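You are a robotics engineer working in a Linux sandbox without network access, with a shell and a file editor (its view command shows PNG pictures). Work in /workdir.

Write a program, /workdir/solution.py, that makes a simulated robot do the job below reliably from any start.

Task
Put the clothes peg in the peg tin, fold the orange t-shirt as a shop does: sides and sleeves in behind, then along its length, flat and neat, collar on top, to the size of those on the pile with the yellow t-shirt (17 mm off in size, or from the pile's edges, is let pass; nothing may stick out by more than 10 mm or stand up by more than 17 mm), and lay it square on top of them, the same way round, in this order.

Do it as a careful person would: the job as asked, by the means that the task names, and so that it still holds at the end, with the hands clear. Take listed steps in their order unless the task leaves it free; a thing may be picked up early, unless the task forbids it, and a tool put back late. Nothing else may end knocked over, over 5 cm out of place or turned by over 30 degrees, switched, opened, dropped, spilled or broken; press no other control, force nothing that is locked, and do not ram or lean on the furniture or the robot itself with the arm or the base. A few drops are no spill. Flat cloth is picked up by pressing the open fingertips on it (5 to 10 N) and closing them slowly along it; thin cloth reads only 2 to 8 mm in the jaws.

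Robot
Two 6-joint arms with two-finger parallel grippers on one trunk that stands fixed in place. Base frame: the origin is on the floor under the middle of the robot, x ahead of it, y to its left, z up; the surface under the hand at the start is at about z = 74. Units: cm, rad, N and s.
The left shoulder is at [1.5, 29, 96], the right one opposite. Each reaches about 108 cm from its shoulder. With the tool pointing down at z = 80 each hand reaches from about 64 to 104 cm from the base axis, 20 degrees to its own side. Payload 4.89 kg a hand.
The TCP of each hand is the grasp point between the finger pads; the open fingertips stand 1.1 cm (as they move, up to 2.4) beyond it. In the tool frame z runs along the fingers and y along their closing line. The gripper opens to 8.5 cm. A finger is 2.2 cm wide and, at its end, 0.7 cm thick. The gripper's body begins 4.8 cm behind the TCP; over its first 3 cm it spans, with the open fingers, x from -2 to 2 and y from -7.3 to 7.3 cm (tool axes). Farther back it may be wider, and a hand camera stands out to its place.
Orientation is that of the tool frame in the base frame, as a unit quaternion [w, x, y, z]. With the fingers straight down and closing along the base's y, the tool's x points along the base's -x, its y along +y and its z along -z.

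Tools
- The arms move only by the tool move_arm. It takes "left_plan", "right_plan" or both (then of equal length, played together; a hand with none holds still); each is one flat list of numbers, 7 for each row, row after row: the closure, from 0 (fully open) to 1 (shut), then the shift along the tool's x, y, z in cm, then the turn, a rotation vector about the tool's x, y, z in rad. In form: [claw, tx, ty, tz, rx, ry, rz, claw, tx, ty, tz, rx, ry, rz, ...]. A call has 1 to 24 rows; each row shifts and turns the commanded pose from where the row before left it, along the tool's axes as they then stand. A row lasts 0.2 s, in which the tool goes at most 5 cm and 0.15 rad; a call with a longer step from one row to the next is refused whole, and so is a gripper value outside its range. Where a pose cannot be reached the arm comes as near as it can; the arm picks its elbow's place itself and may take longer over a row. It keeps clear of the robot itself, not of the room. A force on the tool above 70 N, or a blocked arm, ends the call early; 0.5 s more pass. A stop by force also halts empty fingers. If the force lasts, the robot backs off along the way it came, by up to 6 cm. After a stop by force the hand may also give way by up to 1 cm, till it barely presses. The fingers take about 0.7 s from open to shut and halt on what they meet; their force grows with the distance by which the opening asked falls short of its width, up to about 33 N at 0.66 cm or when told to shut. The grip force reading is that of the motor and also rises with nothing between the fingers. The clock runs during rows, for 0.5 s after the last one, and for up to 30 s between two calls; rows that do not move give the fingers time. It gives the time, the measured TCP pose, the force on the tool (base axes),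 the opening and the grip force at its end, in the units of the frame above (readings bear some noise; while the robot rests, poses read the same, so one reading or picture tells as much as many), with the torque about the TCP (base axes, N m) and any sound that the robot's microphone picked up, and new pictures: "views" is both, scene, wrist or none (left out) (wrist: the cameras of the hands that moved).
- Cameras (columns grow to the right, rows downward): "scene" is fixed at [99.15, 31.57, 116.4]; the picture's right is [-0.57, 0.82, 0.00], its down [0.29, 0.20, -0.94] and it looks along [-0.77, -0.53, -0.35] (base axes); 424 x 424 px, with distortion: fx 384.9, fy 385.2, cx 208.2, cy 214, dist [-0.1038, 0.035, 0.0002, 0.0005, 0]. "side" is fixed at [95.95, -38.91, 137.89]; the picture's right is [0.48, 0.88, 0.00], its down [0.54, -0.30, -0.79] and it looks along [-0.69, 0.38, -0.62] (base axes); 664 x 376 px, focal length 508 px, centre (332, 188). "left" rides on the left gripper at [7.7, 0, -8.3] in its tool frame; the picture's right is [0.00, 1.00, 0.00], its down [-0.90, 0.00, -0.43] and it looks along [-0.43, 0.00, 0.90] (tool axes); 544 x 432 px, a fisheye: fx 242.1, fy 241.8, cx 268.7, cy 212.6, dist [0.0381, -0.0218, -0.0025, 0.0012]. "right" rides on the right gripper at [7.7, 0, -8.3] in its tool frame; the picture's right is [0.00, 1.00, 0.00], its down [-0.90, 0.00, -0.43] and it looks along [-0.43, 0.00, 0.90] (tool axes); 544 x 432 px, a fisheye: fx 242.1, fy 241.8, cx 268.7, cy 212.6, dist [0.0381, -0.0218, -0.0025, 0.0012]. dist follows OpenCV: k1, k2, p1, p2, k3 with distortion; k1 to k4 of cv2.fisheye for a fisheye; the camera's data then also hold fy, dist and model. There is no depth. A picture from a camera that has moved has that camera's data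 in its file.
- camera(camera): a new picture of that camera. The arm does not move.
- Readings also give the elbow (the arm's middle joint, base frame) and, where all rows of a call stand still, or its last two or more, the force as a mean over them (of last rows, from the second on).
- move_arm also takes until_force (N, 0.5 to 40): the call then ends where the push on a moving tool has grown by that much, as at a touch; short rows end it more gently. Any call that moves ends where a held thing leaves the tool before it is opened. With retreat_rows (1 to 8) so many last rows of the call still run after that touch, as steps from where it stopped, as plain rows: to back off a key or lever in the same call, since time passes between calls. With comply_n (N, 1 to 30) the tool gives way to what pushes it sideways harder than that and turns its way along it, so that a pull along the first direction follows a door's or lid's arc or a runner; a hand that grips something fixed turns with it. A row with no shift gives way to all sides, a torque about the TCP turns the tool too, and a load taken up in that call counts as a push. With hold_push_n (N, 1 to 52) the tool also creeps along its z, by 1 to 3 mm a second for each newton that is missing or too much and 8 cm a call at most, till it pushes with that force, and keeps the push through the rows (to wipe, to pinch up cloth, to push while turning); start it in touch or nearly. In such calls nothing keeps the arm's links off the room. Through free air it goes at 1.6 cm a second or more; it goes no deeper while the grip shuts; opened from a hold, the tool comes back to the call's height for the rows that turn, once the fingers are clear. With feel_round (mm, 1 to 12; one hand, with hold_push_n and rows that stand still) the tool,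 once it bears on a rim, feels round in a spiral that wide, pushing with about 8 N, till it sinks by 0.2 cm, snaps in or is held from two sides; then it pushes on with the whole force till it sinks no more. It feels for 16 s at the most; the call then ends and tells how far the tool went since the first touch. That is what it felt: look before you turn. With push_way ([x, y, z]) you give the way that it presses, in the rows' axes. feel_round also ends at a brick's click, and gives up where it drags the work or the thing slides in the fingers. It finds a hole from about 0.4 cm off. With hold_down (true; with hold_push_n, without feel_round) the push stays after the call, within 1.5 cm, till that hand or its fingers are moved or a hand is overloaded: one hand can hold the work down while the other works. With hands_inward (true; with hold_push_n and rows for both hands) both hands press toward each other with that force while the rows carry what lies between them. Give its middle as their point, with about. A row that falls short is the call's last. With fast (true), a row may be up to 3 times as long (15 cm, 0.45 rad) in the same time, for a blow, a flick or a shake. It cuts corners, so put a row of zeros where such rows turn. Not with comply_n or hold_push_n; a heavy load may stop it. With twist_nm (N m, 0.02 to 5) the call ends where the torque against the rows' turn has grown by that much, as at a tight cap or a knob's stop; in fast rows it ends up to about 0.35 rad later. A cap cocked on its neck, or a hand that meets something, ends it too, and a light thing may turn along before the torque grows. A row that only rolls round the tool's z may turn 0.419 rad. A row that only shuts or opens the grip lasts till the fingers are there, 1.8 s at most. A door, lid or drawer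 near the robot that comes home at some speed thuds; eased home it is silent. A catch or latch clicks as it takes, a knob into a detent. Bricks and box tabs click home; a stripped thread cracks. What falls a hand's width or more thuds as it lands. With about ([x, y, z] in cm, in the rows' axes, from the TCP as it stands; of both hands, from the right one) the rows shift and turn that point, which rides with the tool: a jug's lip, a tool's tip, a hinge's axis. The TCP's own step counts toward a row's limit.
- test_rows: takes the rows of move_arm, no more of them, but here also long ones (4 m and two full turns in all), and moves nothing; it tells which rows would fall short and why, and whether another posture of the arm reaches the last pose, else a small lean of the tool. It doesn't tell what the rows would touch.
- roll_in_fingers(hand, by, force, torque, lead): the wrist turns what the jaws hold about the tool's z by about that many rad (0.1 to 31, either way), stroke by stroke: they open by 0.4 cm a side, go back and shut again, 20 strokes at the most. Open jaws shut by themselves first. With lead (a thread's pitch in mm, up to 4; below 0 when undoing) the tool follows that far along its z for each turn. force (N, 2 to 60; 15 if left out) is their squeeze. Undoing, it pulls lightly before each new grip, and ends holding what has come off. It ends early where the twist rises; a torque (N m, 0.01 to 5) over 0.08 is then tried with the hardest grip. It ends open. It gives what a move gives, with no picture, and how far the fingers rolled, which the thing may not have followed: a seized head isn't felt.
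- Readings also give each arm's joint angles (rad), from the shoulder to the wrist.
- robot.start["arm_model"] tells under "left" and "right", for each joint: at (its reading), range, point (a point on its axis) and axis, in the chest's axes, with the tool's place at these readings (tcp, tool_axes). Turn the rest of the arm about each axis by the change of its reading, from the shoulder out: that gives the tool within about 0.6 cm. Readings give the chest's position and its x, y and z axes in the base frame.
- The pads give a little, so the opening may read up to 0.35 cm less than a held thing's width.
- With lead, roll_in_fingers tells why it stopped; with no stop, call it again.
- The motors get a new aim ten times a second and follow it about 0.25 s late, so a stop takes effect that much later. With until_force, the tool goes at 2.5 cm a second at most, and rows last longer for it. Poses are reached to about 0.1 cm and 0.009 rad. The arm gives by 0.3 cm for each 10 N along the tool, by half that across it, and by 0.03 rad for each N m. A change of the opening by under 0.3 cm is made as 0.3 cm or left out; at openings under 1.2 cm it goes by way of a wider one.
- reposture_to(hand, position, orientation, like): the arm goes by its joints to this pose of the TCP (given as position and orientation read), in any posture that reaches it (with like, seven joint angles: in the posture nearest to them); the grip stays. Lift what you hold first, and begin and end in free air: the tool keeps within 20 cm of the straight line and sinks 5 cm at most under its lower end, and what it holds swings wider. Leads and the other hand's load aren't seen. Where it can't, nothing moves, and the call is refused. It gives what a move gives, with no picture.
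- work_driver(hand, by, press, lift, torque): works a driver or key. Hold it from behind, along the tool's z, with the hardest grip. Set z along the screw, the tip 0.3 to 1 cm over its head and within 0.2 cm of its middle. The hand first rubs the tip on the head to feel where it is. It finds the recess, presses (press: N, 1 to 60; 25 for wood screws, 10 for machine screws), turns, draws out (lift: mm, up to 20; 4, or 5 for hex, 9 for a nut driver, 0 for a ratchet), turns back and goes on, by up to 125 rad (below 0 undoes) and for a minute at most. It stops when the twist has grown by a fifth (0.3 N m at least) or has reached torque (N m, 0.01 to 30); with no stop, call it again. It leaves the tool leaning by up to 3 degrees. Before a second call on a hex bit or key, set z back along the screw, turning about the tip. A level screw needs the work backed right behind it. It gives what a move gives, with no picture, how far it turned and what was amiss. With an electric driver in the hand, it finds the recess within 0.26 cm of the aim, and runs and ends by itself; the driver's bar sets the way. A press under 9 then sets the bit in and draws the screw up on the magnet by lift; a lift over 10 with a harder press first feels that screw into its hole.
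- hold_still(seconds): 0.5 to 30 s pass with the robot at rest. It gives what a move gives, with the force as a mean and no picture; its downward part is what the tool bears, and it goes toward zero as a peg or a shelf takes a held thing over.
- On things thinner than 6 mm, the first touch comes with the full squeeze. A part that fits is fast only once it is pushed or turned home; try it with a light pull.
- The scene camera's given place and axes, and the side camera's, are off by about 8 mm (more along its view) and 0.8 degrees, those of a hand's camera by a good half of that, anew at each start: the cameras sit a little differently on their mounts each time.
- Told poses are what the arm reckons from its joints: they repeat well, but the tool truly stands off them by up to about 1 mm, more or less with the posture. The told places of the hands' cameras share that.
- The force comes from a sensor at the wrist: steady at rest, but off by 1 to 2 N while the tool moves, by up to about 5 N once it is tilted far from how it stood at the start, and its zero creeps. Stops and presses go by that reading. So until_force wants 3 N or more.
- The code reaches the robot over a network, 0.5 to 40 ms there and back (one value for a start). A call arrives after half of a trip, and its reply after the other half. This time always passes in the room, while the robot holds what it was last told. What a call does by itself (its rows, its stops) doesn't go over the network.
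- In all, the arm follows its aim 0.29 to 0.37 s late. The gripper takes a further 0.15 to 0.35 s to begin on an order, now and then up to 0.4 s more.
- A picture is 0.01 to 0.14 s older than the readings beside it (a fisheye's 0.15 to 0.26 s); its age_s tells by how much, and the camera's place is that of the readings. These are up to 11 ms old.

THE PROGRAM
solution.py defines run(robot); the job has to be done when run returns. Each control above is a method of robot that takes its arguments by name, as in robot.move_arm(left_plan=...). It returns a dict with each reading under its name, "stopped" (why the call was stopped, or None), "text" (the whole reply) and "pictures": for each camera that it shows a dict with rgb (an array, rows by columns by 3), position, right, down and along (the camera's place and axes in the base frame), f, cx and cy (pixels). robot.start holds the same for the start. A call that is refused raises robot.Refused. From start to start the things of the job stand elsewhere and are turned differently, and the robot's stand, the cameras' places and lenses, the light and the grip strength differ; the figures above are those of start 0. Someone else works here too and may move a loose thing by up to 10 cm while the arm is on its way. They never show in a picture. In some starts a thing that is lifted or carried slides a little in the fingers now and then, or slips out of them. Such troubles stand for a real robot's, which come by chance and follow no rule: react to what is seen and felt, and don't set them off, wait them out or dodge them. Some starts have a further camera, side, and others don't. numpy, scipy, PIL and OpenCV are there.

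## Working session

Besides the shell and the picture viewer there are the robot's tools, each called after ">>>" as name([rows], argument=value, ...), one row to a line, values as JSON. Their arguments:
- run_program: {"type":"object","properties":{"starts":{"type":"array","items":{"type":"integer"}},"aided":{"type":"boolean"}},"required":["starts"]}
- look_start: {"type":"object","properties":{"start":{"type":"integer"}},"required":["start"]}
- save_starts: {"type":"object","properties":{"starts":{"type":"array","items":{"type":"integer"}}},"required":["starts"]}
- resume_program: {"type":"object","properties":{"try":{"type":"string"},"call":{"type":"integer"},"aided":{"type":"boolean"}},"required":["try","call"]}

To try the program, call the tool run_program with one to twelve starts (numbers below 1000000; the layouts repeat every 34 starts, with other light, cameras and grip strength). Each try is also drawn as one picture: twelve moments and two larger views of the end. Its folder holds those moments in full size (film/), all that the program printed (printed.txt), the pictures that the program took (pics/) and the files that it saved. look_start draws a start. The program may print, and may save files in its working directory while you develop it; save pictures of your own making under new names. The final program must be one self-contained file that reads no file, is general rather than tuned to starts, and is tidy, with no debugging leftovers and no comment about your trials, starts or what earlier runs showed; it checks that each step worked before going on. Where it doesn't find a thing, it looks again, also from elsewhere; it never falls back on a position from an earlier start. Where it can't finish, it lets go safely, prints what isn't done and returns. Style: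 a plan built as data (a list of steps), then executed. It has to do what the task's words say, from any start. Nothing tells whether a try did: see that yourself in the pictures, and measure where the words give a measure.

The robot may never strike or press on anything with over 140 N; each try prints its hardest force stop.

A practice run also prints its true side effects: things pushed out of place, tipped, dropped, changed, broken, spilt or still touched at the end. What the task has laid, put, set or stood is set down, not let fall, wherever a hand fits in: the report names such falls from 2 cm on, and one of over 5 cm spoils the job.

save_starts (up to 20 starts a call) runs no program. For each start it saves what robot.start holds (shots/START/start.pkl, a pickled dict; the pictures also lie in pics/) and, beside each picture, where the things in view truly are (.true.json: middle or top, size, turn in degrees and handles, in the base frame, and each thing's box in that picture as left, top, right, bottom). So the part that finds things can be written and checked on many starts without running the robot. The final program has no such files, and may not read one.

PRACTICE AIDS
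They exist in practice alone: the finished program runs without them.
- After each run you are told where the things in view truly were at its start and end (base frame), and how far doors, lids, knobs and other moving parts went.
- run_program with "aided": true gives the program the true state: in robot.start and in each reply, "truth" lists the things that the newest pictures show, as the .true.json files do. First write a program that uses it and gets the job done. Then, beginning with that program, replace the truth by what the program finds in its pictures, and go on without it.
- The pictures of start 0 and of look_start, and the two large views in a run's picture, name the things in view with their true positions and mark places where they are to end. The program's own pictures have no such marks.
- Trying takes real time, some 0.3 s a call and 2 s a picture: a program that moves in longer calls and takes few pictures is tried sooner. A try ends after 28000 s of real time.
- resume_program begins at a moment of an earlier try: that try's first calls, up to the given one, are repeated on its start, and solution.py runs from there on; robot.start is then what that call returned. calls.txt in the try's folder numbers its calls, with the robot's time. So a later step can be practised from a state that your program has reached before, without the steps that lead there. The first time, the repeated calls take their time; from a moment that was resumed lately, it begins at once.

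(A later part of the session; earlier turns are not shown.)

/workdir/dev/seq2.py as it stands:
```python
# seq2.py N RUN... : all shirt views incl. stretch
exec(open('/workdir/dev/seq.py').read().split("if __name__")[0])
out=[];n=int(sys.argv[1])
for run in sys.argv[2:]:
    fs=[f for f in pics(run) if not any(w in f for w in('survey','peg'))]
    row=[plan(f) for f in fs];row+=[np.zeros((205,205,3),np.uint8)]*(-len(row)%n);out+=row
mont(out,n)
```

>>> run_program(starts=[205,207,208,214], aided=true)

```text
start 205: the program ran to its end; ended at 408 s after 210 calls; force stops 0; side effects: none; picture: runs/037_start205/film.png
truly, at the start (base frame, cm): clothes peg middle [36.3, 7.1, 74.8], turned -117.0 degrees; peg tin top [37.7, 25.9, 74.4], turned -91.0 degrees; orange t-shirt middle [52.2, -10.3, 77.2], its own corners (two of the hem, then the upper outer ends) [[44.3, -9.2, 74.1], [51.6, -9.9, 74.1], [55.1, -21.0, 74.1], [48.3, -1.7, 74.1]], the middle of its top edge [59.9, -14.2, 74.5], 21% lying open; folded yellow t-shirt middle [60.9, 12.7, 77.1], turned -62.0 degrees; kettle lid middle [84.1, 52.5, 97.5], turned to -0.0 degrees (shut 0.0, open 82.0); kettle switch middle [74.3, 47.3, 79.8], turned to 0.0 degrees (shut 0.0, open 14.0); mug middle [60.0, 48.0, 80.7], turned -70.0 degrees; folded blue t-shirt middle [61.5, 13.2, 75.0], turned -64.0 degrees; kettle middle [84.0, 49.7, 87.4], turned -90.0 degrees; miniature television middle [63.5, -51.0, 76.7], turned -86.0 degrees; miniature fireplace middle [79.2, -49.0, 81.5], turned -84.0 degrees; miniature window shade middle [71.3, -49.0, 75.4], turned -88.0 degrees; peg tin middle [37.7, 25.9, 76.0], turned -91.0 degrees; kettle base middle [84.0, 52.8, 77.1], turned -90.0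 degrees; mug middle [60.0, 64.0, 80.7], turned -120.0 degrees; miniature canvas middle [63.5, -60.5, 75.3], turned -90.0 degrees
truly, at the end (base frame, cm): clothes peg middle [37.6, 25.9, 75.2], turned 134.0 degrees; peg tin top [37.7, 25.9, 74.4], turned -91.0 degrees; orange t-shirt middle [59.3, 12.1, 79.4], its own corners (two of the hem, then the upper outer ends) [[63.3, 18.6, 79.1], [67.3, 13.0, 78.4], [61.9, 17.8, 79.3], [63.8, 12.8, 80.3]], the middle of its top edge [69.7, 18.9, 78.3], 29% lying open; folded yellow t-shirt middle [60.9, 12.7, 77.1], turned -62.0 degrees; folded blue t-shirt middle [61.5, 13.2, 75.0], turned -64.0 degrees; miniature television middle [63.5, -51.0, 76.7], turned -86.0 degrees; peg tin middle [37.7, 25.9, 76.0], turned -91.0 degrees; miniature window shade middle [71.3, -49.0, 75.4], turned -88.0 degrees; miniature fireplace middle [79.2, -49.0, 81.5], turned -84.0 degrees; mug middle [60.0, 48.0, 80.7], turned -70.0 degrees; kettle switch middle [74.3, 47.3, 79.8], turned to 0.0 degrees (shut 0.0, open 14.0)
truly, parts that move: kettle lid turns from 0 (shut) to 82 (open) degrees: -0 at the start, -0 to -0 on the way, -0 at the end; kettle switch turns from 0 (shut) to 14 (open) degrees: 0 at the start, 0 to 0 on the way, 0 at the end
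Done.
x -12.8..12.2 y -9.1..10.7 size 25.0x19.8 top 81.3 mean 79.4

start 207: the program ran to its end; ended at 1205 s after 638 calls; force stops 0; side effects: model television tipped; model television was pushed out of place; picture: runs/037_start207/film.png
truly, at the start (base frame, cm): clothes peg middle [37.1, -3.6, 74.8], turned -150.0 degrees; peg tin top [38.3, 18.6, 74.4], turned -89.0 degrees; orange t-shirt middle [53.2, -20.4, 77.2], its own corners (two of the hem, then the upper outer ends) [[45.7, -17.7, 74.1], [52.7, -19.8, 74.1], [54.0, -31.4, 74.1], [51.1, -11.1, 74.1]], the middle of its top edge [60.1, -25.6, 74.5], 20% lying open; miniature television middle [63.5, -56.0, 76.7], turned -86.0 degrees; miniature fireplace middle [79.2, -54.0, 81.5], turned -84.0 degrees; miniature window shade middle [71.3, -54.0, 75.4], turned -88.0 degrees; miniature canvas middle [63.5, -65.5, 75.3], turned -90.0 degrees; kettle lid middle [84.1, 47.5, 97.5], turned to -0.0 degrees (shut 0.0, open 82.0); miniature cabinet middle [71.5, -68.0, 76.8], turned -86.0 degrees; mug middle [60.0, 43.0, 80.7], turned -70.0 degrees; miniature window wall middle [87.4, -61.5, 82.1], turned -90.0 degrees; kettle switch middle [74.3, 42.3, 79.8], turned to 0.0 degrees (shut 0.0, open 14.0); folded yellow t-shirt middle [67.0, 0.2, 77.1], turned -76.0 degrees; folded blue t-shirt middle [68.0, 1.5, 75.0], turned -79.0 degrees; miniature bookshelf middle [78.8, -69.0, 75.4], turned -90.0 degrees; kettle middle [84.0, 44.7, 87.4], turned -90.0 degrees
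truly, at the end (base frame, cm): clothes peg middle [38.2, 18.7, 75.2], turned 135.0 degrees; peg tin top [38.3, 18.6, 74.4], turned -89.0 degrees; orange t-shirt middle [53.9, -29.9, 75.3], its own corners (two of the hem, then the upper outer ends) [[60.4, -49.0, 75.9], [43.8, -44.7, 74.9], [45.8, -13.5, 74.3], [41.3, -27.4, 74.5]], the middle of its top edge [62.3, -17.5, 74.5], 41% lying open; peg tin middle [38.3, 18.6, 76.0], turned -89.0 degrees; miniature canvas middle [63.5, -65.5, 75.3], turned -90.0 degrees; folded yellow t-shirt middle [67.0, 0.2, 77.1], turned -76.0 degrees; miniature cabinet middle [71.5, -68.0, 76.8], turned -86.0 degrees; miniature television middle [60.7, -54.1, 74.6], turned -101.0 degrees; folded blue t-shirt middle [68.0, 1.5, 75.0], turned -79.0 degrees; mug middle [60.0, 43.0, 80.7], turned -70.0 degrees; miniature window shade middle [71.5, -54.1, 75.4], turned -91.0 degrees; miniature bookshelf middle [78.8, -69.0, 75.4], turned -90.0 degrees; miniature fireplace middle [79.2, -54.0, 81.5], turned -84.0 degrees
truly, parts that move: kettle lid turns from 0 (shut) to 82 (open) degrees: -0 at the start, -0 to -0 on the way, -0 at the end; kettle switch turns from 0 (shut) to 14 (open) degrees: 0 at the start, 0 to 0 on the way, 0 at the end
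Could not fold the right sleeve in: the fingers did not get the cloth.
Could not fold the right sleeve in: the fingers did not get the cloth.
Could not spread the shirt face down: the shirt does not get flat.
Could not spread the shirt face down: the shirt does not get flat.
Not done: spread the shirt face down; fold the left side in; fold the right side in; fold the left sleeve in; fold the right sleeve in; fold the shirt along its length; lay the shirt square on the pile; pat the shirt flat.

start 208: the program ran to its end; ended at 393 s after 207 calls; force stops 0; side effects: none; picture: runs/037_start208/film.png
truly, at the start (base frame, cm): clothes peg middle [59.5, -7.7, 74.8], turned 80.0 degrees; peg tin top [61.4, 18.2, 74.4], turned -97.0 degrees; orange t-shirt middle [76.0, -21.2, 77.2], its own corners (two of the hem, then the upper outer ends) [[68.5, -23.8, 74.1], [75.3, -21.1, 74.1], [83.4, -29.4, 74.1], [68.7, -15.3, 74.1]], the middle of its top edge [84.7, -21.2, 74.5], 21% lying open; peg tin middle [61.4, 18.2, 76.0], turned -97.0 degrees; folded yellow t-shirt middle [84.4, 7.4, 77.1], turned -104.0 degrees
truly, at the end (base frame, cm): clothes peg middle [61.3, 18.2, 75.2], turned 129.0 degrees; peg tin top [61.4, 18.2, 74.4], turned -97.0 degrees; orange t-shirt middle [83.6, 8.1, 79.5], its own corners (two of the hem, then the upper outer ends) [[93.2, 13.9, 78.3], [88.6, 1.8, 78.8], [87.3, 10.5, 78.7], [88.0, 4.0, 80.2]], the middle of its top edge [94.6, 3.9, 78.3], 29% lying open; folded yellow t-shirt middle [84.4, 7.4, 77.1], turned -104.0 degrees; folded blue t-shirt middle [85.3, 7.3, 75.0], turned -106.0 degrees; peg tin middle [61.4, 18.2, 76.0], turned -97.0 degrees; mug middle [85.0, 43.0, 80.7], turned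 -70.0 degrees
truly, parts that move: kettle switch turns from 0 (shut) to 14 (open) degrees: 0 at the start, 0 to 0 on the way, 0 at the end; kettle lid turns from 0 (shut) to 82 (open) degrees: -0 at the start, -0 to -0 on the way, -0 at the end
Done.
x -11.5..11.4 y -9.5..11.1 size 22.9x20.6 top 81.7 mean 79.5

start 214: the program ran to its end; ended at 793 s after 408 calls; force stops 0; side effects: none; picture: runs/037_start214/film.png
truly, at the start (base frame, cm): clothes peg middle [66.1, 0.9, 74.8], turned 25.0 degrees; peg tin top [67.5, 14.3, 74.4], turned -85.0 degrees; orange t-shirt middle [72.0, -23.3, 77.2], its own corners (two of the hem, then the upper outer ends) [[64.3, -21.4, 74.1], [71.4, -22.8, 74.1], [73.8, -34.2, 74.1], [69.0, -14.3, 74.1]], the middle of its top edge [79.3, -27.9, 74.5], 20% lying open; peg tin middle [67.5, 14.3, 76.0], turned -85.0 degrees; folded yellow t-shirt middle [90.8, 3.7, 77.1], turned -96.0 degrees
truly, at the end (base frame, cm): clothes peg middle [67.9, 14.0, 75.2], turned -40.0 degrees; peg tin top [67.5, 14.3, 74.4], turned -85.0 degrees; orange t-shirt middle [87.3, -31.8, 75.4], its own corners (two of the hem, then the upper outer ends) [[91.1, -10.4, 74.2], [73.6, -29.8, 75.9], [95.9, -45.5, 75.6], [73.3, -30.3, 74.1]], the middle of its top edge [92.2, -46.0, 74.9], 33% lying open; peg tin middle [67.5, 14.3, 76.0], turned -85.0 degrees; folded yellow t-shirt middle [90.4, 4.0, 77.1], turned -93.0 degrees; miniature canvas middle [93.5, -70.5, 75.3], turned -90.0 degrees; folded blue t-shirt middle [91.6, 3.7, 75.0], turned -97.0 degrees; mug middle [90.0, 38.0, 80.7], turned -70.0 degrees; miniature television middle [93.5, -61.0, 76.7], turned -86.0 degrees
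truly, parts that move: kettle switch turns from 0 (shut) to 14 (open) degrees: 0 at the start, 0 to 0 on the way, 0 at the end; kettle lid turns from 0 (shut) to 82 (open) degrees: -0 at the start, -0 to -0 on the way, -0 at the end
Could not lay the shirt square on the pile: the result is not as it should be.
Could not spread the shirt face down: a move ended early: stopped in row 6 (right hand): the held thing left the tool; the commanded pose is now the measured one.
Could not spread the shirt face down: the shirt does not get flat.
Not done: spread the shirt face down; fold the left side in; fold the right side in; fold the left sleeve in; fold the right sleeve in; fold the shirt along its length; lay the shirt square on the pile; pat the shirt flat.
```

```bash
cd /workdir; cat dev/seq.py; python3 dev/seq2.py 8 037_start205 037_start208; cp dev/m.jpg dev/m1.jpg; python3 dev/seq2.py 9 037_start207; cp dev/m.jpg dev/m2.jpg;python3 dev/seq2.py 9 037_start214
```

```text
# seq.py RUN... : one row per run of plan views from spread_shirt on
exec(open('/workdir/dev/mounts.py').read())
def plan(f,r=30,k=3.4,z=.6,c=None):
    p=P(f);v=View(p,p['mount']);e=Frame(*p['edge']);end='end' in f or 'inspect' in f
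    t=p['truth'].get('orange t-shirt');c=np.array(t['centre'][:2]) if t else p['shirt']
    if end: z=5;r2=17;g=Grid(c,r2,6)
    else: g=Grid(c,r,k)
    im=up(v.plan(g,TABLE+z)[0]);return label(cv2.resize(im,(205,205)),f.split('/')[-2].split('start')[1]+' '+f.split('/')[-1][1:-4].replace('spread_shir','').replace('fold_','')[:20])
if __name__=='__main__':
    out=[];n=int(sys.argv[1])
    for run in sys.argv[2:]:
        fs=[f for f in pics(run) if not any(w in f for w in('survey','peg','stretch'))]
        fs=[f for f in fs if not('lay_on' in f and f==[g for g in fs if 'lay_on' in g][0])][1:]
        row=[plan(f) for f in fs];row+=[np.zeros((205,205,3),np.uint8)]*(-len(row)%n);out+=row
    mont(out,n)
```

View /workdir/dev/m1.jpg

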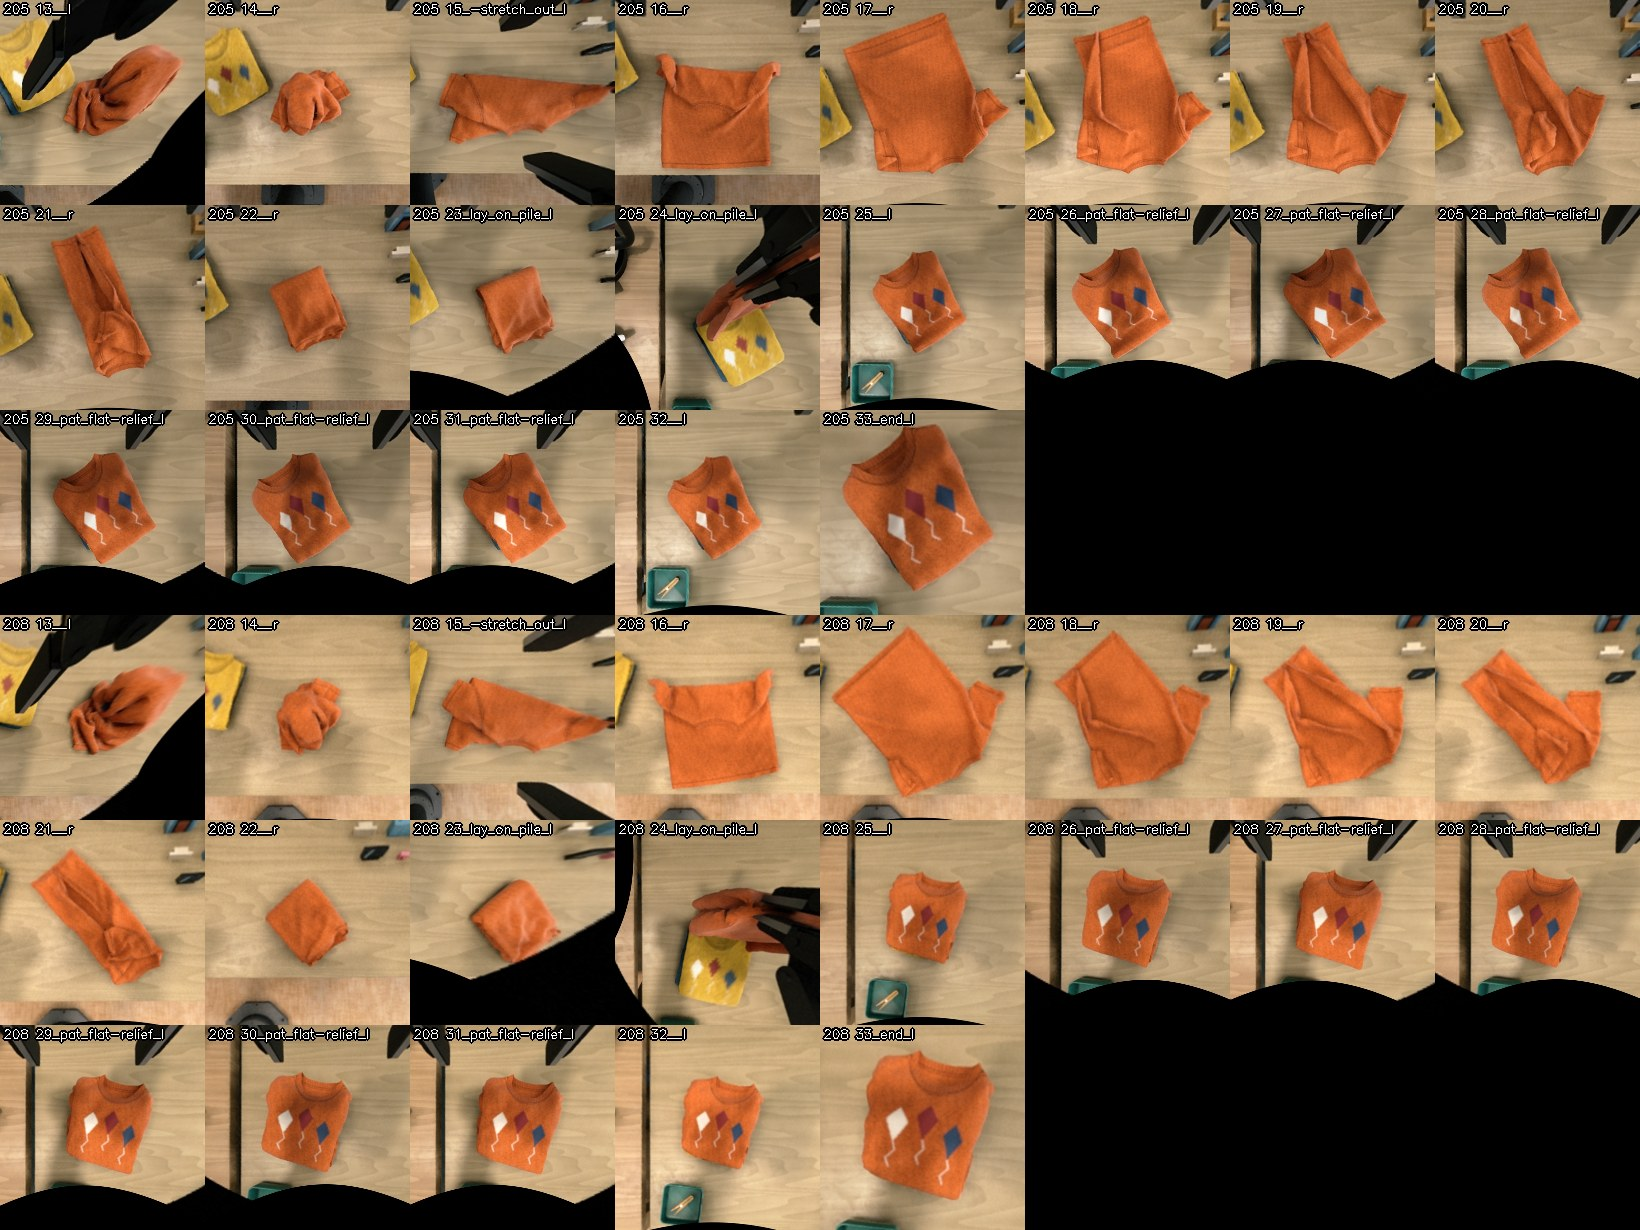

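View /workdir/dev/m2.jpg

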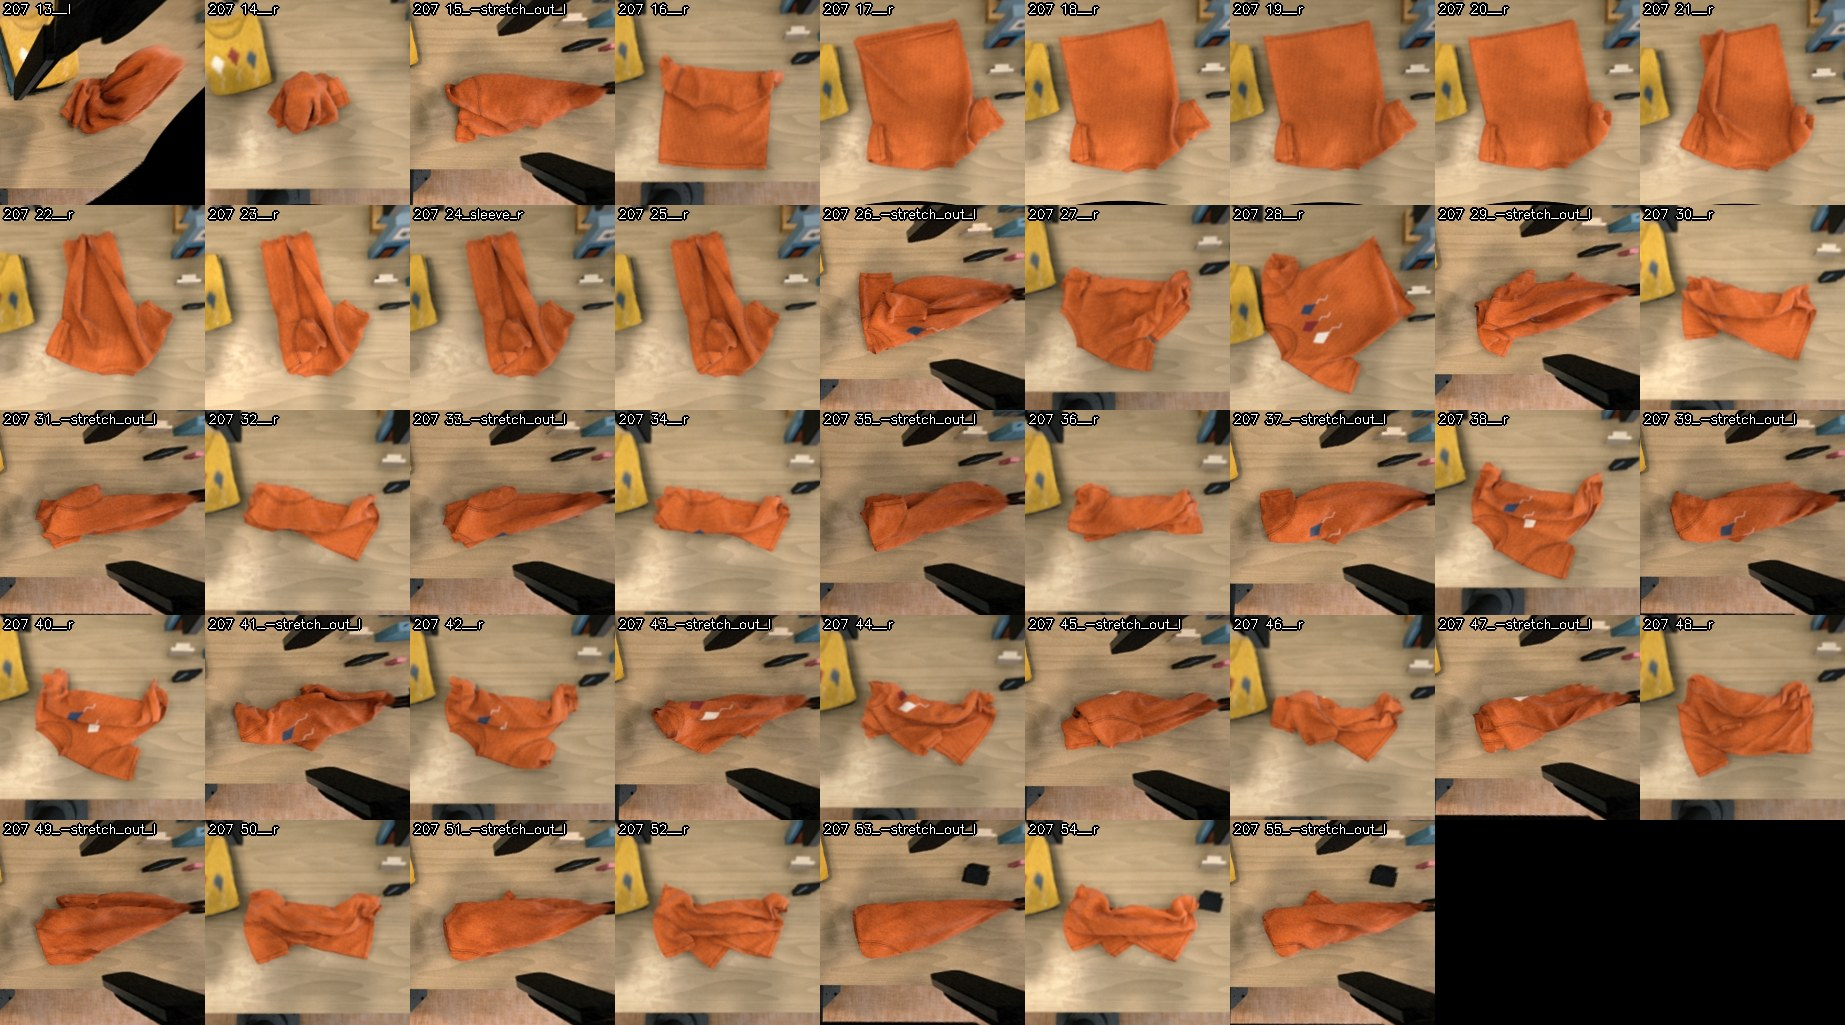

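View /workdir/dev/m.jpg

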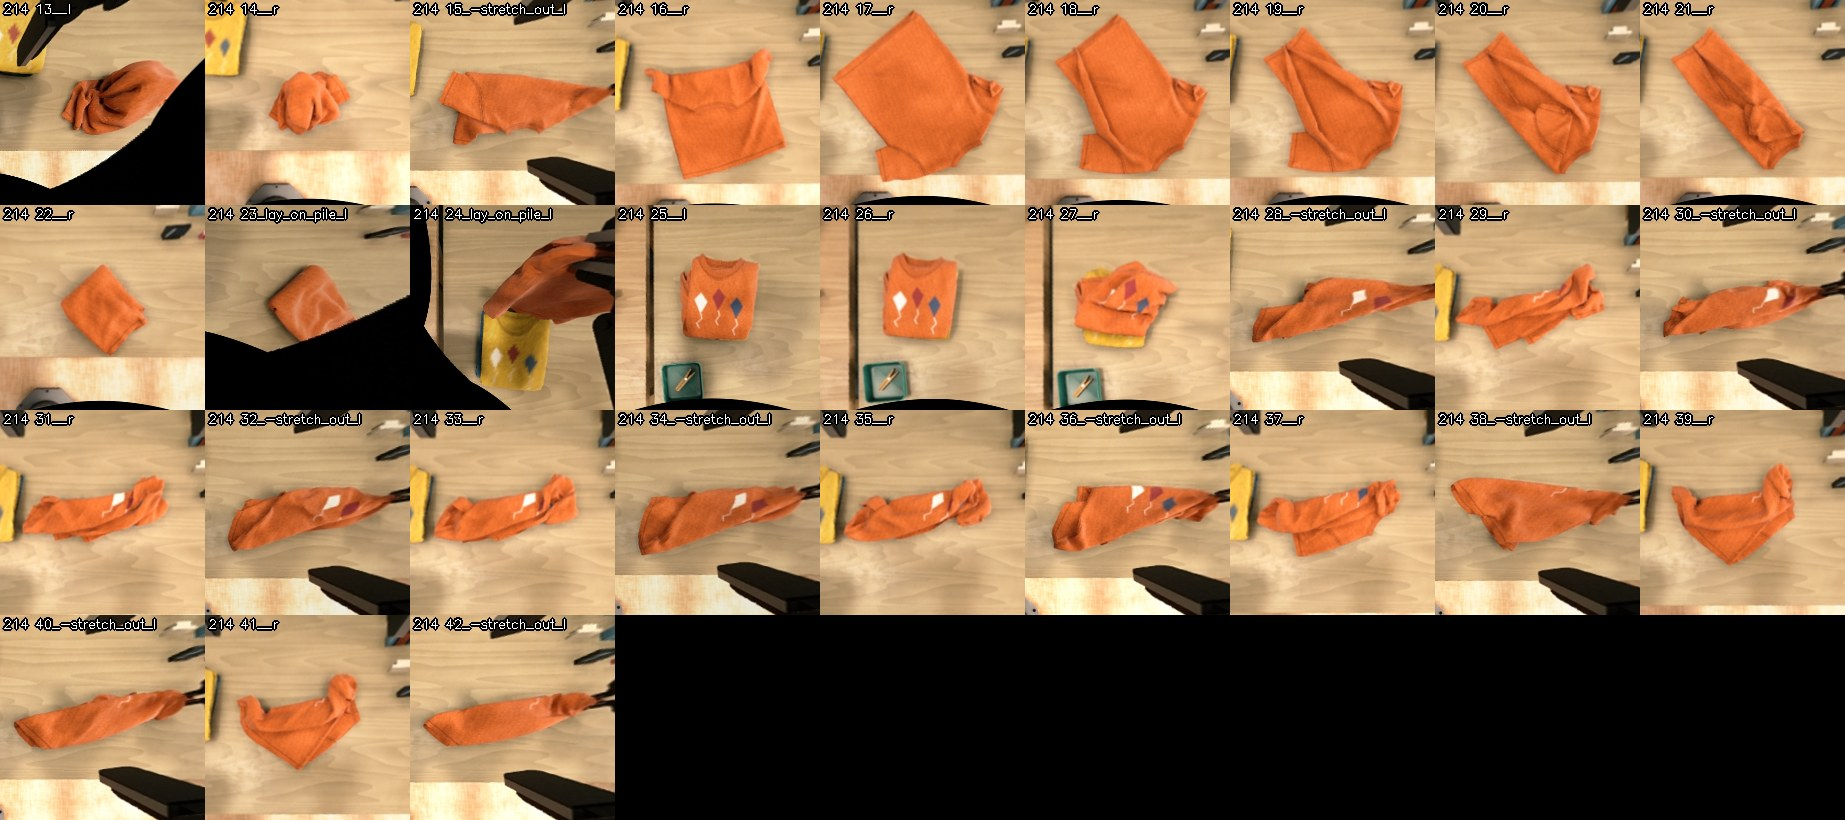

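```bash
cd /workdir/runs; for r in 205 207 208 214; do head -1 037_start$r/log.txt; tail -1 037_start$r/log.txt; done; grep -v ' pic ' 037_start205/log.txt | cut -c1-200 | sed -n 1,200p | sed 's/^ *//' | grep -v '^easiest\|let_go' | cut -c1-230
```

```text
1798423849.920343
1798425270.0761182
1798423852.6308002
1798429080.022825
1798423845.8636198
1798425230.7530754
1798423849.6743941
1798427356.1884172
1798423849.920343
== 0 find the things on the table
[0] 0.0s survey
calibrated_mounts -> {l:[0.03, 0.22, 0.73, -0.01, 0.0, -0.0] r:[0.45, 0.29, -0.41, 0.01, -0.0, 0.0]}
find_edge -> F([28.0, -10.7],0.0)
find_pile -> P(F([60.9, 12.6],29.0),[21.6, 17.7, 77.9])
find_tin -> F([37.6, 25.9],90.0)
find_peg -> F([36.7, 7.1],65.0)
== 1 put the peg in the tin
[14] 20.5s put_peg_in_tin
find_tin -> F([37.8, 26.0],88.6)
peg_is_in_tin -> False
[16] 40.5s take_peg
find_peg -> F([36.4, 7.2],65.0)
find_peg -> F([36.4, 7.2],60.0)
find_tin -> F([37.8, 26.0],88.5)
l:z81.9 w3.4 r:z104.1 w8.51 T[[44.3,-9.2,74.1],[51.6,-9.9,74.1],[55.1,-21.0,74.1],[48.3,-1.7,74.1]] n[59.9,-14.2,74.5] top85.1 o0.21
find_tin -> F([37.9, 26.0],90.0)
peg_is_in_tin -> True
== 2 spread the shirt face down
[32] 71.6s spread_shirt
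see_shirt -> S([52.6, -10.8],307)
find_flat_shirt -> None
[34] 73.4s stretch_out S([52.6, -10.8],307)
room_for -> F([45.0, -9.7],-80.0)
loose_end -> B([57.6, -19.1],out-147)
[34] 73.4s pinch {r:B([57.6, -19.1],out-147)} 4.20
l:z103.9 w8.51 r:z74.2 w0.52 T[[44.3,-9.2,74.1],[51.6,-9.9,74.1],[57.5,-19.5,74.8],[48.3,-1.7,74.1]] n[60.1,-14.2,74.5] top85.0 o0.2
[45] 95.8s pinch {l:B([46.8, -8.8],out10)} 4.20
l:z74.3 w0.43 r:z77.6 w0.52 T[[37.9,-9.4,74.2],[47.9,-28.8,74.2],[52.5,-52.2,78.1],[46.6,-7.8,75.1]] n[40.8,-31.6,74.2] top79.4 o0.4
room_for -> F([24.0, -18.7],-5.0)
[51] 108.7s tauten 21.80
half 21.9
l:z82.4 w4.25 r:z82.6 w4.25 T[[29.9,-5.5,74.2],[30.7,-37.7,74.4],[57.9,-39.1,75.3],[61.5,-4.2,75.3]] n[47.3,-20.9,74.6] top79.3 o0.66
see_shirt -> S([45.2, -21.0],975)
find_flat_shirt -> None
[63] 127.2s lay_by_hem S([45.2, -21.0],975) F([29.9, -21.4],-178.4)
room_for -> F([44.0, -25.7],20.0)
[63] 127.2s pinch {l:B([32.3, -6.6],out-178) r:B([32.8, -35.9],out-178)} 3.20
l:z74.2 w0.23 r:z74.4 w0.43 T[[32.0,-5.5,74.3],[32.5,-37.1,75.1],[57.8,-39.1,75.3],[61.4,-3.8,74.9]] n[47.3,-20.9,74.6] top79.2 o0.63
[69] 142.4s tauten 17.00
half 15.94
l:z81.5 w2.65 r:z81.8 w2.65 T[[78.7,3.9,75.1],[89.3,-25.3,74.9],[60.5,-43.3,75.3],[46.2,-11.0,75.6]] n[44.7,-26.7,74.2] top76.9 o0.94
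see_shirt -> S([64.8, -19.0],1421)
find_flat_shirt -> F([45.1, -26.1],21.1)
== 3 fold the left side in
[78] 157.5s fold_side
see_shirt -> S([64.8, -19.0],1421)
[78] 157.5s fold_over [77.37, 1.46] [-0.36, 0.93] 7.56 -0.30 1.10
[79] 162.0s pinch {l:B([77.4, 1.5],out111)} 2.80
l:z74.2 w0.2 r:z104.1 w8.51 T[[79.4,2.1,75.4],[89.3,-25.3,74.9],[60.5,-43.3,75.3],[46.2,-11.0,75.6]] n[44.7,-26.7,74.2] top76.9 o0.93
l:z82.1 w2.59 r:z104.1 w8.51 T[[84.7,-11.1,76.1],[89.3,-25.4,74.9],[60.5,-43.3,75.3],[49.6,-10.2,75.6]] n[45.3,-25.4,74.2] top76.9 o0.8
see_shirt -> S([64.8, -21.3],1193)
folded_in -> True
== 4 fold the right side in
[88] 180.5s fold_side
see_shirt -> S([64.9, -21.3],1212)
[88] 180.5s fold_over [87.46, -24.98] [0.36, -0.93] -7.56 -0.30 1.10
[89] 181.8s pinch {r:B([87.5, -25.0],out-69)} 2.80
l:z103.8 w2.59 r:z74.3 w0.2 T[[84.7,-11.1,76.1],[89.0,-24.6,75.3],[60.5,-43.3,75.3],[49.6,-10.2,75.6]] n[45.3,-25.4,74.2] top76.9 o0.8
l:z103.8 w2.59 r:z82.3 w2.59 T[[84.1,-8.8,76.2],[84.0,-11.8,76.7],[65.2,-39.3,75.2],[49.6,-10.2,75.6]] n[45.4,-25.4,74.2] top77.0 o0.66
see_shirt -> S([62.9, -19.5],991)
folded_in -> True
== 5 fold the left sleeve in
[99] 199.6s fold_sleeve
see_shirt -> S([62.9, -19.5],1007)
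[99] 199.6s fold_over [53.85, -7.45] [0.01, 1.0] 7.06 2.50 1.20
[100] 200.9s pinch {r:B([53.9, -7.5],out89)} 2.80
l:z103.8 w2.59 r:z74.5 w0.32 T[[83.9,-8.7,76.2],[84.0,-11.8,76.7],[65.2,-39.3,75.2],[49.6,-10.4,75.6]] n[45.5,-25.4,74.2] top77.0 o0.66
l:z103.8 w2.59 r:z82.4 w2.65 T[[84.2,-11.4,76.5],[83.9,-11.7,76.6],[65.2,-39.3,75.2],[55.0,-24.7,74.5]] n[45.3,-25.6,74.2] top77.5 o0.57
see_shirt -> S([64.5, -21.3],834)
folded_in -> True
== 6 fold the right sleeve in
[109] 217.8s fold_sleeve
see_shirt -> S([64.5, -21.3],847)
[109] 217.8s fold_over [65.35, -39.01] [0.68, -0.73] -7.06 2.50 1.90
[110] 219.2s pinch {r:B([65.4, -39.0],out-47)} 2.80
l:z103.8 w2.59 r:z74.3 w0.2 T[[84.2,-11.4,76.5],[83.9,-11.7,76.6],[65.4,-39.3,74.1],[55.0,-24.7,74.5]] n[45.4,-25.8,74.2] top77.5 o0.57
l:z103.8 w2.59 r:z83.1 w2.59 T[[84.1,-11.1,76.5],[83.9,-11.4,76.7],[53.6,-18.2,76.1],[55.0,-24.7,74.9]] n[45.4,-25.7,74.2] top77.8 o0.47
see_shirt -> S([65.1, -18.5],681)
folded_in -> True
== 7 fold the shirt along its length
[121] 239.3s fold_length
see_shirt -> S([65.1, -18.5],678)
straightened -> F([45.1, -26.0],20.8)
[121] 239.3s pinch {l:B([81.4, -6.8],out21) r:B([85.1, -16.2],out21)} 3.20 0.30
l:z74.4 w0.43 r:z74.5 w0.2 T[[84.5,-11.0,76.1],[84.7,-11.4,76.1],[53.8,-18.1,76.1],[55.2,-24.6,74.8]] n[45.5,-25.8,74.2] top77.9 o0.46
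l:z82.7 w2.65 r:z82.8 w2.59 T[[45.3,-25.3,74.4],[47.0,-26.4,74.4],[52.8,-18.5,75.9],[55.0,-24.5,74.8]] n[45.3,-26.1,74.2] top78.3 o0.25
see_shirt -> S([54.9, -22.2],357)
straightened -> F([46.1, -26.4],24.6)
has_pile_size -> True
== 8 lay the shirt square on the pile
[131] 264.6s lay_on_pile
see_shirt -> S([54.9, -22.3],357)
find_pile -> P(F([61.0, 12.8],29.8),[21.6, 17.7, 77.9])
straightened -> F([46.0, -26.3],24.1)
[133] 266.4s pinch {l:B([58.7, -13.5],out24) r:B([64.0, -25.4],out24)} 5.00 0.40
l:z74.8 w0.68 r:z74.8 w0.72 T[[45.3,-25.2,74.4],[46.8,-26.3,74.4],[52.6,-18.5,76.0],[54.6,-24.6,74.8]] n[45.1,-26.1,74.2] top77.7 o0.23
find_pile -> None
l:z85.9 w2.56 r:z86.2 w2.59 T[[63.2,18.4,79.6],[67.3,12.8,78.7],[61.9,17.5,79.5],[63.5,12.5,80.6]] n[69.7,18.2,78.3] top81.9 o0.28
see_shirt -> S([60.4, 12.7],395,UP)
lies_square -> True
== 9 pat the shirt flat
[146] 296.1s pat_flat
[146] 296.1s relief
TXT 157 stopped in row 15 (left hand): the force on the tool changed by as much as was asked; the commanded pose now lies on the row's line, as far along as the tool got
TXT 161 stopped in row 15 (left hand): the force on the tool changed by as much as was asked; the commanded pose now lies on the row's line, as far along as the tool got
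[166] 332.6s relief
TXT 173 stopped in row 14 (left hand): the force on the tool changed by as much as was asked; the commanded pose now lies on the row's line, as far along as the tool got
TXT 177 stopped in row 14 (left hand): the force on the tool changed by as much as was asked; the commanded pose now lies on the row's line, as far along as the tool got
TXT 181 stopped in row 14 (left hand): the force on the tool changed by as much as was asked; the commanded pose now lies on the row's line, as far along as the tool got
[186] 369.5s relief
TXT 193 stopped in row 13 (left hand): the force on the tool changed by as much as was asked; the commanded pose now lies on the row's line, as far along as the tool got
TXT 197 stopped in row 13 (left hand): the force on the tool changed by as much as was asked; the commanded pose now lies on the row's line, as far along as the tool got
TXT 205 stopped in row 13 (left hand): the force on the tool changed by as much as was asked; the commanded pose now lies on the row's line, as far along as the tool got
see_shirt -> S([60.3, 12.9],404,UP)
lies_square -> True
MEASURE x -12.8..12.2 y -9.1..10.7 size 25.0x19.8 top 81.3 mean 79.4 | L [8.4, 8.9, 9.5, 10.4, 10.5] R [8.5, 8.3, 8.5, 9.1, 9.0] back [-12.7, -12.3, -11.1] front [10.7, 12.2] corners [[-12.5, 7.6], [-
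1798425270.0761182
```

```bash
cd /workdir/runs; grep -v ' pic ' 037_start207/log.txt | sed 's/^ *//' | awk '/lay_by_hem/{f=1} f' | grep -v 'tauten\|let_go' | head -75 | cut -c1-200
```

```text
[61] 120.5s lay_by_hem S([46.8, -30.5],979) F([31.6, -29.6],177.1)
room_for -> F([41.9, -32.8],10.0)
[61] 120.5s pinch {l:B([35.0, -15.1],out177) r:B([33.6, -44.3],out177)} 3.20
easiest_axes -> {l:yaw-93,lean0 r:yaw-77,lean24}
l:z74.2 w0.2 r:z74.3 w0.29 T[[34.9,-14.0,74.2],[33.4,-45.1,74.4],[58.4,-49.4,75.3],[63.7,-14.3,75.0]] n[48.7,-30.9,74.6] top78.8 o0.63
half 15.19
l:z81.7 w2.59 r:z81.7 w2.56 T[[79.7,-11.1,75.0],[86.1,-41.3,74.9],[55.0,-55.3,74.1],[44.8,-19.7,75.8]] n[42.3,-36.1,74.2] top76.7 o0.92
see_shirt -> S([63.0, -31.4],1377)
find_flat_shirt -> None
[76] 149.9s lay_by_hem S([63.0, -31.4],1377) F([83.7, -26.9],10.2)
room_for -> F([41.9, -32.8],10.0)
[76] 149.9s pinch {l:B([78.9, -13.2],out10) r:B([84.0, -41.1],out10)} 3.20
easiest_axes -> {l:yaw-80,lean8 r:yaw-80,lean0}
l:z74.4 w0.32 r:z74.2 w0.29 T[[78.7,-10.9,74.8],[84.3,-41.7,75.1],[55.0,-55.3,74.1],[45.0,-19.7,75.8]] n[42.3,-36.0,74.2] top76.6 o0.9
half 14.89
l:z81.8 w2.65 r:z81.7 w2.56 T[[80.4,-9.5,75.1],[86.5,-40.0,74.6],[53.7,-54.1,74.3],[44.5,-17.4,75.8]] n[41.5,-33.6,74.2] top76.6 o0.92
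see_shirt -> S([62.1, -29.7],1390)
find_flat_shirt -> None
[92] 180.3s lay_by_hem S([62.1, -29.7],1390) F([82.7, -25.3],10.4)
room_for -> F([41.9, -32.8],10.0)
[92] 180.3s pinch {l:B([78.6, -11.3],out10) r:B([83.9, -39.6],out10)} 3.20
easiest_axes -> {l:yaw-80,lean4 r:yaw-80,lean0}
l:z74.3 w0.4 r:z74.2 w0.36 T[[78.6,-9.8,75.4],[84.1,-40.3,74.9],[54.1,-54.1,74.3],[45.0,-17.4,75.8]] n[42.0,-33.6,74.2] top76.5 o0.9
half 15.2
l:z81.7 w2.56 r:z81.7 w2.56 T[[81.2,-9.6,75.1],[86.1,-40.2,74.3],[54.3,-54.7,74.2],[45.1,-17.4,75.7]] n[42.1,-33.2,74.2] top76.4 o0.93
see_shirt -> S([62.8, -29.9],1409)
find_flat_shirt -> None
[106] 209.3s lay_by_hem S([62.8, -29.9],1409) F([83.4, -25.5],9.1)
room_for -> F([41.9, -32.8],10.0)
[106] 209.3s pinch {l:B([79.3, -11.2],out9) r:B([83.9, -40.3],out9)} 3.20
easiest_axes -> {l:yaw-81,lean4 r:yaw-81,lean0}
l:z74.2 w0.4 r:z74.2 w0.49 T[[79.3,-10.0,75.5],[84.1,-40.4,74.3],[54.9,-54.7,74.2],[45.7,-17.5,75.7]] n[42.6,-33.2,74.2] top76.4 o0.91
half 15.55
l:z81.6 w2.59 r:z81.6 w2.65 T[[80.9,-10.0,74.8],[85.7,-40.3,74.2],[58.1,-51.8,74.1],[44.7,-16.8,75.9]] n[42.3,-34.1,74.3] top77.1 o0.92
see_shirt -> S([63.0, -29.9],1388)
find_flat_shirt -> F([42.4, -34.0],11.7)
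== 3 fold the left side in
[121] 240.7s fold_side
see_shirt -> S([63.0, -29.9],1388)
[121] 240.7s fold_over [78.9, -11.94] [-0.2, 0.98] 7.51 -0.30 1.10
[122] 242.4s pinch {r:B([78.9, -11.9],out102)} 2.80
easiest_axes -> {r:yaw12,lean0}
l:z103.8 w2.59 r:z74.2 w0.2 T[[80.8,-10.8,74.7],[85.7,-40.3,74.2],[58.1,-51.8,74.1],[44.8,-16.8,75.9]] n[42.3,-34.1,74.3] top77.1 o0.91
l:z103.8 w2.59 r:z82.0 w2.59 T[[84.3,-25.1,75.3],[85.7,-40.3,74.2],[58.1,-51.8,74.1],[49.2,-16.2,75.8]] n[43.3,-33.1,74.5] top77.1 o0.78
see_shirt -> S([62.6, -32.2],1164)
folded_in -> True
== 4 fold the right side in
[131] 258.6s fold_side
see_shirt -> S([62.7, -32.2],1183)
[131] 258.6s fold_over [83.75, -39.93] [0.2, -0.98] -7.51 -0.30 1.10
[132] 259.8s pinch {r:B([83.8, -39.9],out-78)} 2.80
easiest_axes -> {r:yaw12,lean0}
l:z103.8 w2.59 r:z74.3 w0.23 T[[84.5,-25.3,75.6],[85.6,-39.8,74.1],[58.1,-51.8,74.1],[49.2,-16.2,75.8]] n[43.3,-33.1,74.5] top77.0 o0.78
l:z103.8 w2.59 r:z82.1 w2.65 T[[84.4,-24.2,75.9],[83.9,-26.0,76.2],[60.0,-50.3,74.4],[49.1,-16.3,75.8]] n[43.6,-33.3,74.4] top76.9 o0.65
see_shirt -> S([61.4, -29.9],966)
folded_in -> True
== 5 fold the left sleeve in
[141] 276.5s fold_sleeve
see_shirt -> S([61.4, -29.9],983)
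[141] 276.5s fold_over [53.42, -15.41] [0.18, 0.98] 7.01 2.50 1.20
[142] 277.7s pinch {r:B([53.4, -15.4],out80)} 2.80
easiest_axes -> {r:yaw-10,lean0}
TXT 145 stopped in row 8 (right hand): the force on the tool changed by as much as was asked; the commanded pose now lies on the row's line, as far along as the tool got
l:z103.8 w2.59 r:z74.4 w0.29 T[[84.4,-24.1,76.0],[83.9,-26.0,76.2],[60.0,-50.3,74.4],[49.1,-16.5,75.2]] n[43.6,-33.1,74.4] top76.9 o0.65
l:z103.8 w2.59 r:z82.1 w2.56 T[[84.1,-25.1,75.7],[84.0,-26.1,76.3],[60.0,-50.3,74.4],[52.1,-37.2,74.9]] n[43.1,-33.8,74.2] top77.6 o0.55
see_shirt -> S([62.5, -32.0],805)
folded_in -> True
== 6 fold the right sleeve in
[152] 295.8s fold_sleeve
see_shirt -> S([62.6, -32.0],818)
[152] 295.8s fold_over [60.38, -48.17] [0.55, -0.83] -7.01 2.50 1.90
[153] 297.0s pinch {r:B([60.4, -48.2],out-57)} 2.80
easiest_axes -> {r:yaw33,lean0}
TXT 156 stopped in row 7 (right hand): the force on the tool changed by as much as was asked; the commanded pose now lies on the row's line, as far along as the tool got
l:z103.8 w2.59 r:z82.0 w2.59 T[[84.1,-25.1,75.7],[84.0,-26.1,76.3],[59.8,-50.2,74.1],[52.1,-37.2,74.9]] n[43.1,-33.8,74.2] top77.6 o0.55
```

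```bash
cd /workdir/runs; ls 037_start207 | head -30 | tr '\n' ' '; sed -n 150,185p 037_start207/calls.txt | cut -c1-220; grep -v ' pic ' 037_start207/log.txt | sed 's/^ *//' | awk '/\[153\]/{f=1} f' | head -32 | cut -c1-150
```

```text
calls.txt film film.png log.txt p01_survey_l.pkl p02_survey_r.pkl p03_survey_l.pkl p04_survey_l.pkl p05_survey_l.pkl p06_survey_r.pkl p07_survey_r.pkl p08_survey_r.pkl p09_put_peg_in__l.pkl p10_put_peg_in_-take_peg_l.pkl p11_put_peg_in_-take_peg_l.pkl p12_put_peg_in__l.pkl p13__l.pkl p14_spread_shir_r.pkl p15_spread_shir-stretch_out_l.pkl p16_spread_shir_r.pkl p17_spread_shir_r.pkl p18_spread_shir_r.pkl p19_spread_shir_r.pkl p20_spread_shir_r.pkl p21__r.pkl p22__r.pkl p23__r.pkl p24_fold_sleeve_r.pkl p25_spread_shir_r.pkl p26_spread_shir-stretch_out_l.pkl 150 293.4 s move_arm
151 295.8 s move_arm
152 295.8 s camera
153 297.0 s move_arm
154 299.4 s move_arm
155 300.4 s move_arm
156 302.4 s move_arm
157 303.4 s move_arm
158 305.3 s move_arm
159 306.5 s move_arm
160 307.9 s move_arm
161 309.6 s move_arm
162 310.6 s move_arm
163 312.6 s move_arm
164 313.6 s move_arm
165 314.6 s move_arm
166 316.9 s move_arm
167 318.3 s move_arm
168 319.7 s move_arm
169 322.1 s move_arm
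170 322.2 s camera
171 323.2 s move_arm
172 325.6 s move_arm
173 326.6 s move_arm
174 328.8 s move_arm
175 329.8 s move_arm
176 331.6 s move_arm
177 333.0 s move_arm
178 334.5 s move_arm
179 336.1 s move_arm
180 337.1 s move_arm
181 339.1 s move_arm
182 340.1 s move_arm
183 341.1 s move_arm
184 343.4 s move_arm
185 344.8 s move_arm
[153] 297.0s pinch {r:B([60.4, -48.2],out-57)} 2.80
easiest_axes -> {r:yaw33,lean0}
TXT 156 stopped in row 7 (right hand): the force on the tool changed by as much as was asked; the commanded pose now lies on the row's line, as far al
[158] 305.3s let_go {r:(0 0)}
l:z103.8 w2.59 r:z82.0 w2.59 T[[84.1,-25.1,75.7],[84.0,-26.1,76.3],[59.8,-50.2,74.1],[52.1,-37.2,74.9]] n[43.1,-33.8,74.2] top77.6 o0.55
TXT 163 stopped in row 7 (right hand): the force on the tool changed by as much as was asked; the commanded pose now lies on the row's line, as far al
[166] 316.9s let_go {r:[0.83, -1.25]}
l:z103.8 w2.59 r:z82.2 w2.59 T[[84.1,-25.1,75.7],[84.0,-26.1,76.3],[59.8,-50.2,74.1],[52.1,-37.2,74.9]] n[43.1,-33.8,74.2] top77.6 o0.55
TROUBLE in pinch the fingers did not get the cloth
TROUBLE in fold_over the fingers did not get the cloth
TROUBLE in fold_sleeve the fingers did not get the cloth
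== 6 fold the right sleeve in
[168] 319.7s fold_sleeve
see_shirt -> S([62.5, -32.0],818)
[170] 322.1s fold_over [60.38, -47.45] [0.55, -0.83] -7.01 2.50 1.90
[171] 323.2s pinch {r:B([60.4, -47.5],out-57)} 2.80
easiest_axes -> {r:yaw33,lean0}
TXT 174 stopped in row 8 (right hand): the force on the tool changed by as much as was asked; the commanded pose now lies on the row's line, as far al
[176] 331.6s let_go {r:(0 0)}
l:z103.8 w2.59 r:z81.9 w2.59 T[[84.1,-25.1,75.7],[84.0,-26.1,76.3],[59.8,-50.2,74.1],[52.1,-37.2,74.9]] n[43.1,-33.8,74.2] top77.6 o0.55
TXT 181 stopped in row 7 (right hand): the force on the tool changed by as much as was asked; the commanded pose now lies on the row's line, as far al
[184] 343.4s let_go {r:[0.83, -1.25]}
l:z103.8 w2.59 r:z82.3 w2.59 T[[84.1,-25.1,75.7],[84.0,-26.1,76.3],[59.8,-50.2,74.1],[52.1,-37.2,74.9]] n[43.1,-33.8,74.2] top77.6 o0.55
TROUBLE in pinch the fingers did not get the cloth
TROUBLE in fold_over the fingers did not get the cloth
TROUBLE in fold_sleeve the fingers did not get the cloth
[186] 346.2s set_down
[186] 346.2s let_go {l:(0 0)} 4.20
l:z110.8 w4.19 r:z82.2 w2.59 T[[84.1,-25.1,75.7],[84.0,-26.1,76.3],[59.8,-50.2,74.1],[52.1,-37.2,74.9]] n[43.1,-33.8,74.2] top77.6 o0.55
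[189] 349.9s let_go {r:(0 0)} 4.20
l:z103.8 w4.19 r:z89.2 w4.19 T[[84.1,-25.1,75.7],[84.0,-26.1,76.3],[59.8,-50.2,74.1],[52.1,-37.2,74.9]] n[43.1,-33.8,74.2] top77.6 o0.55
== 2 spread the shirt face down
```

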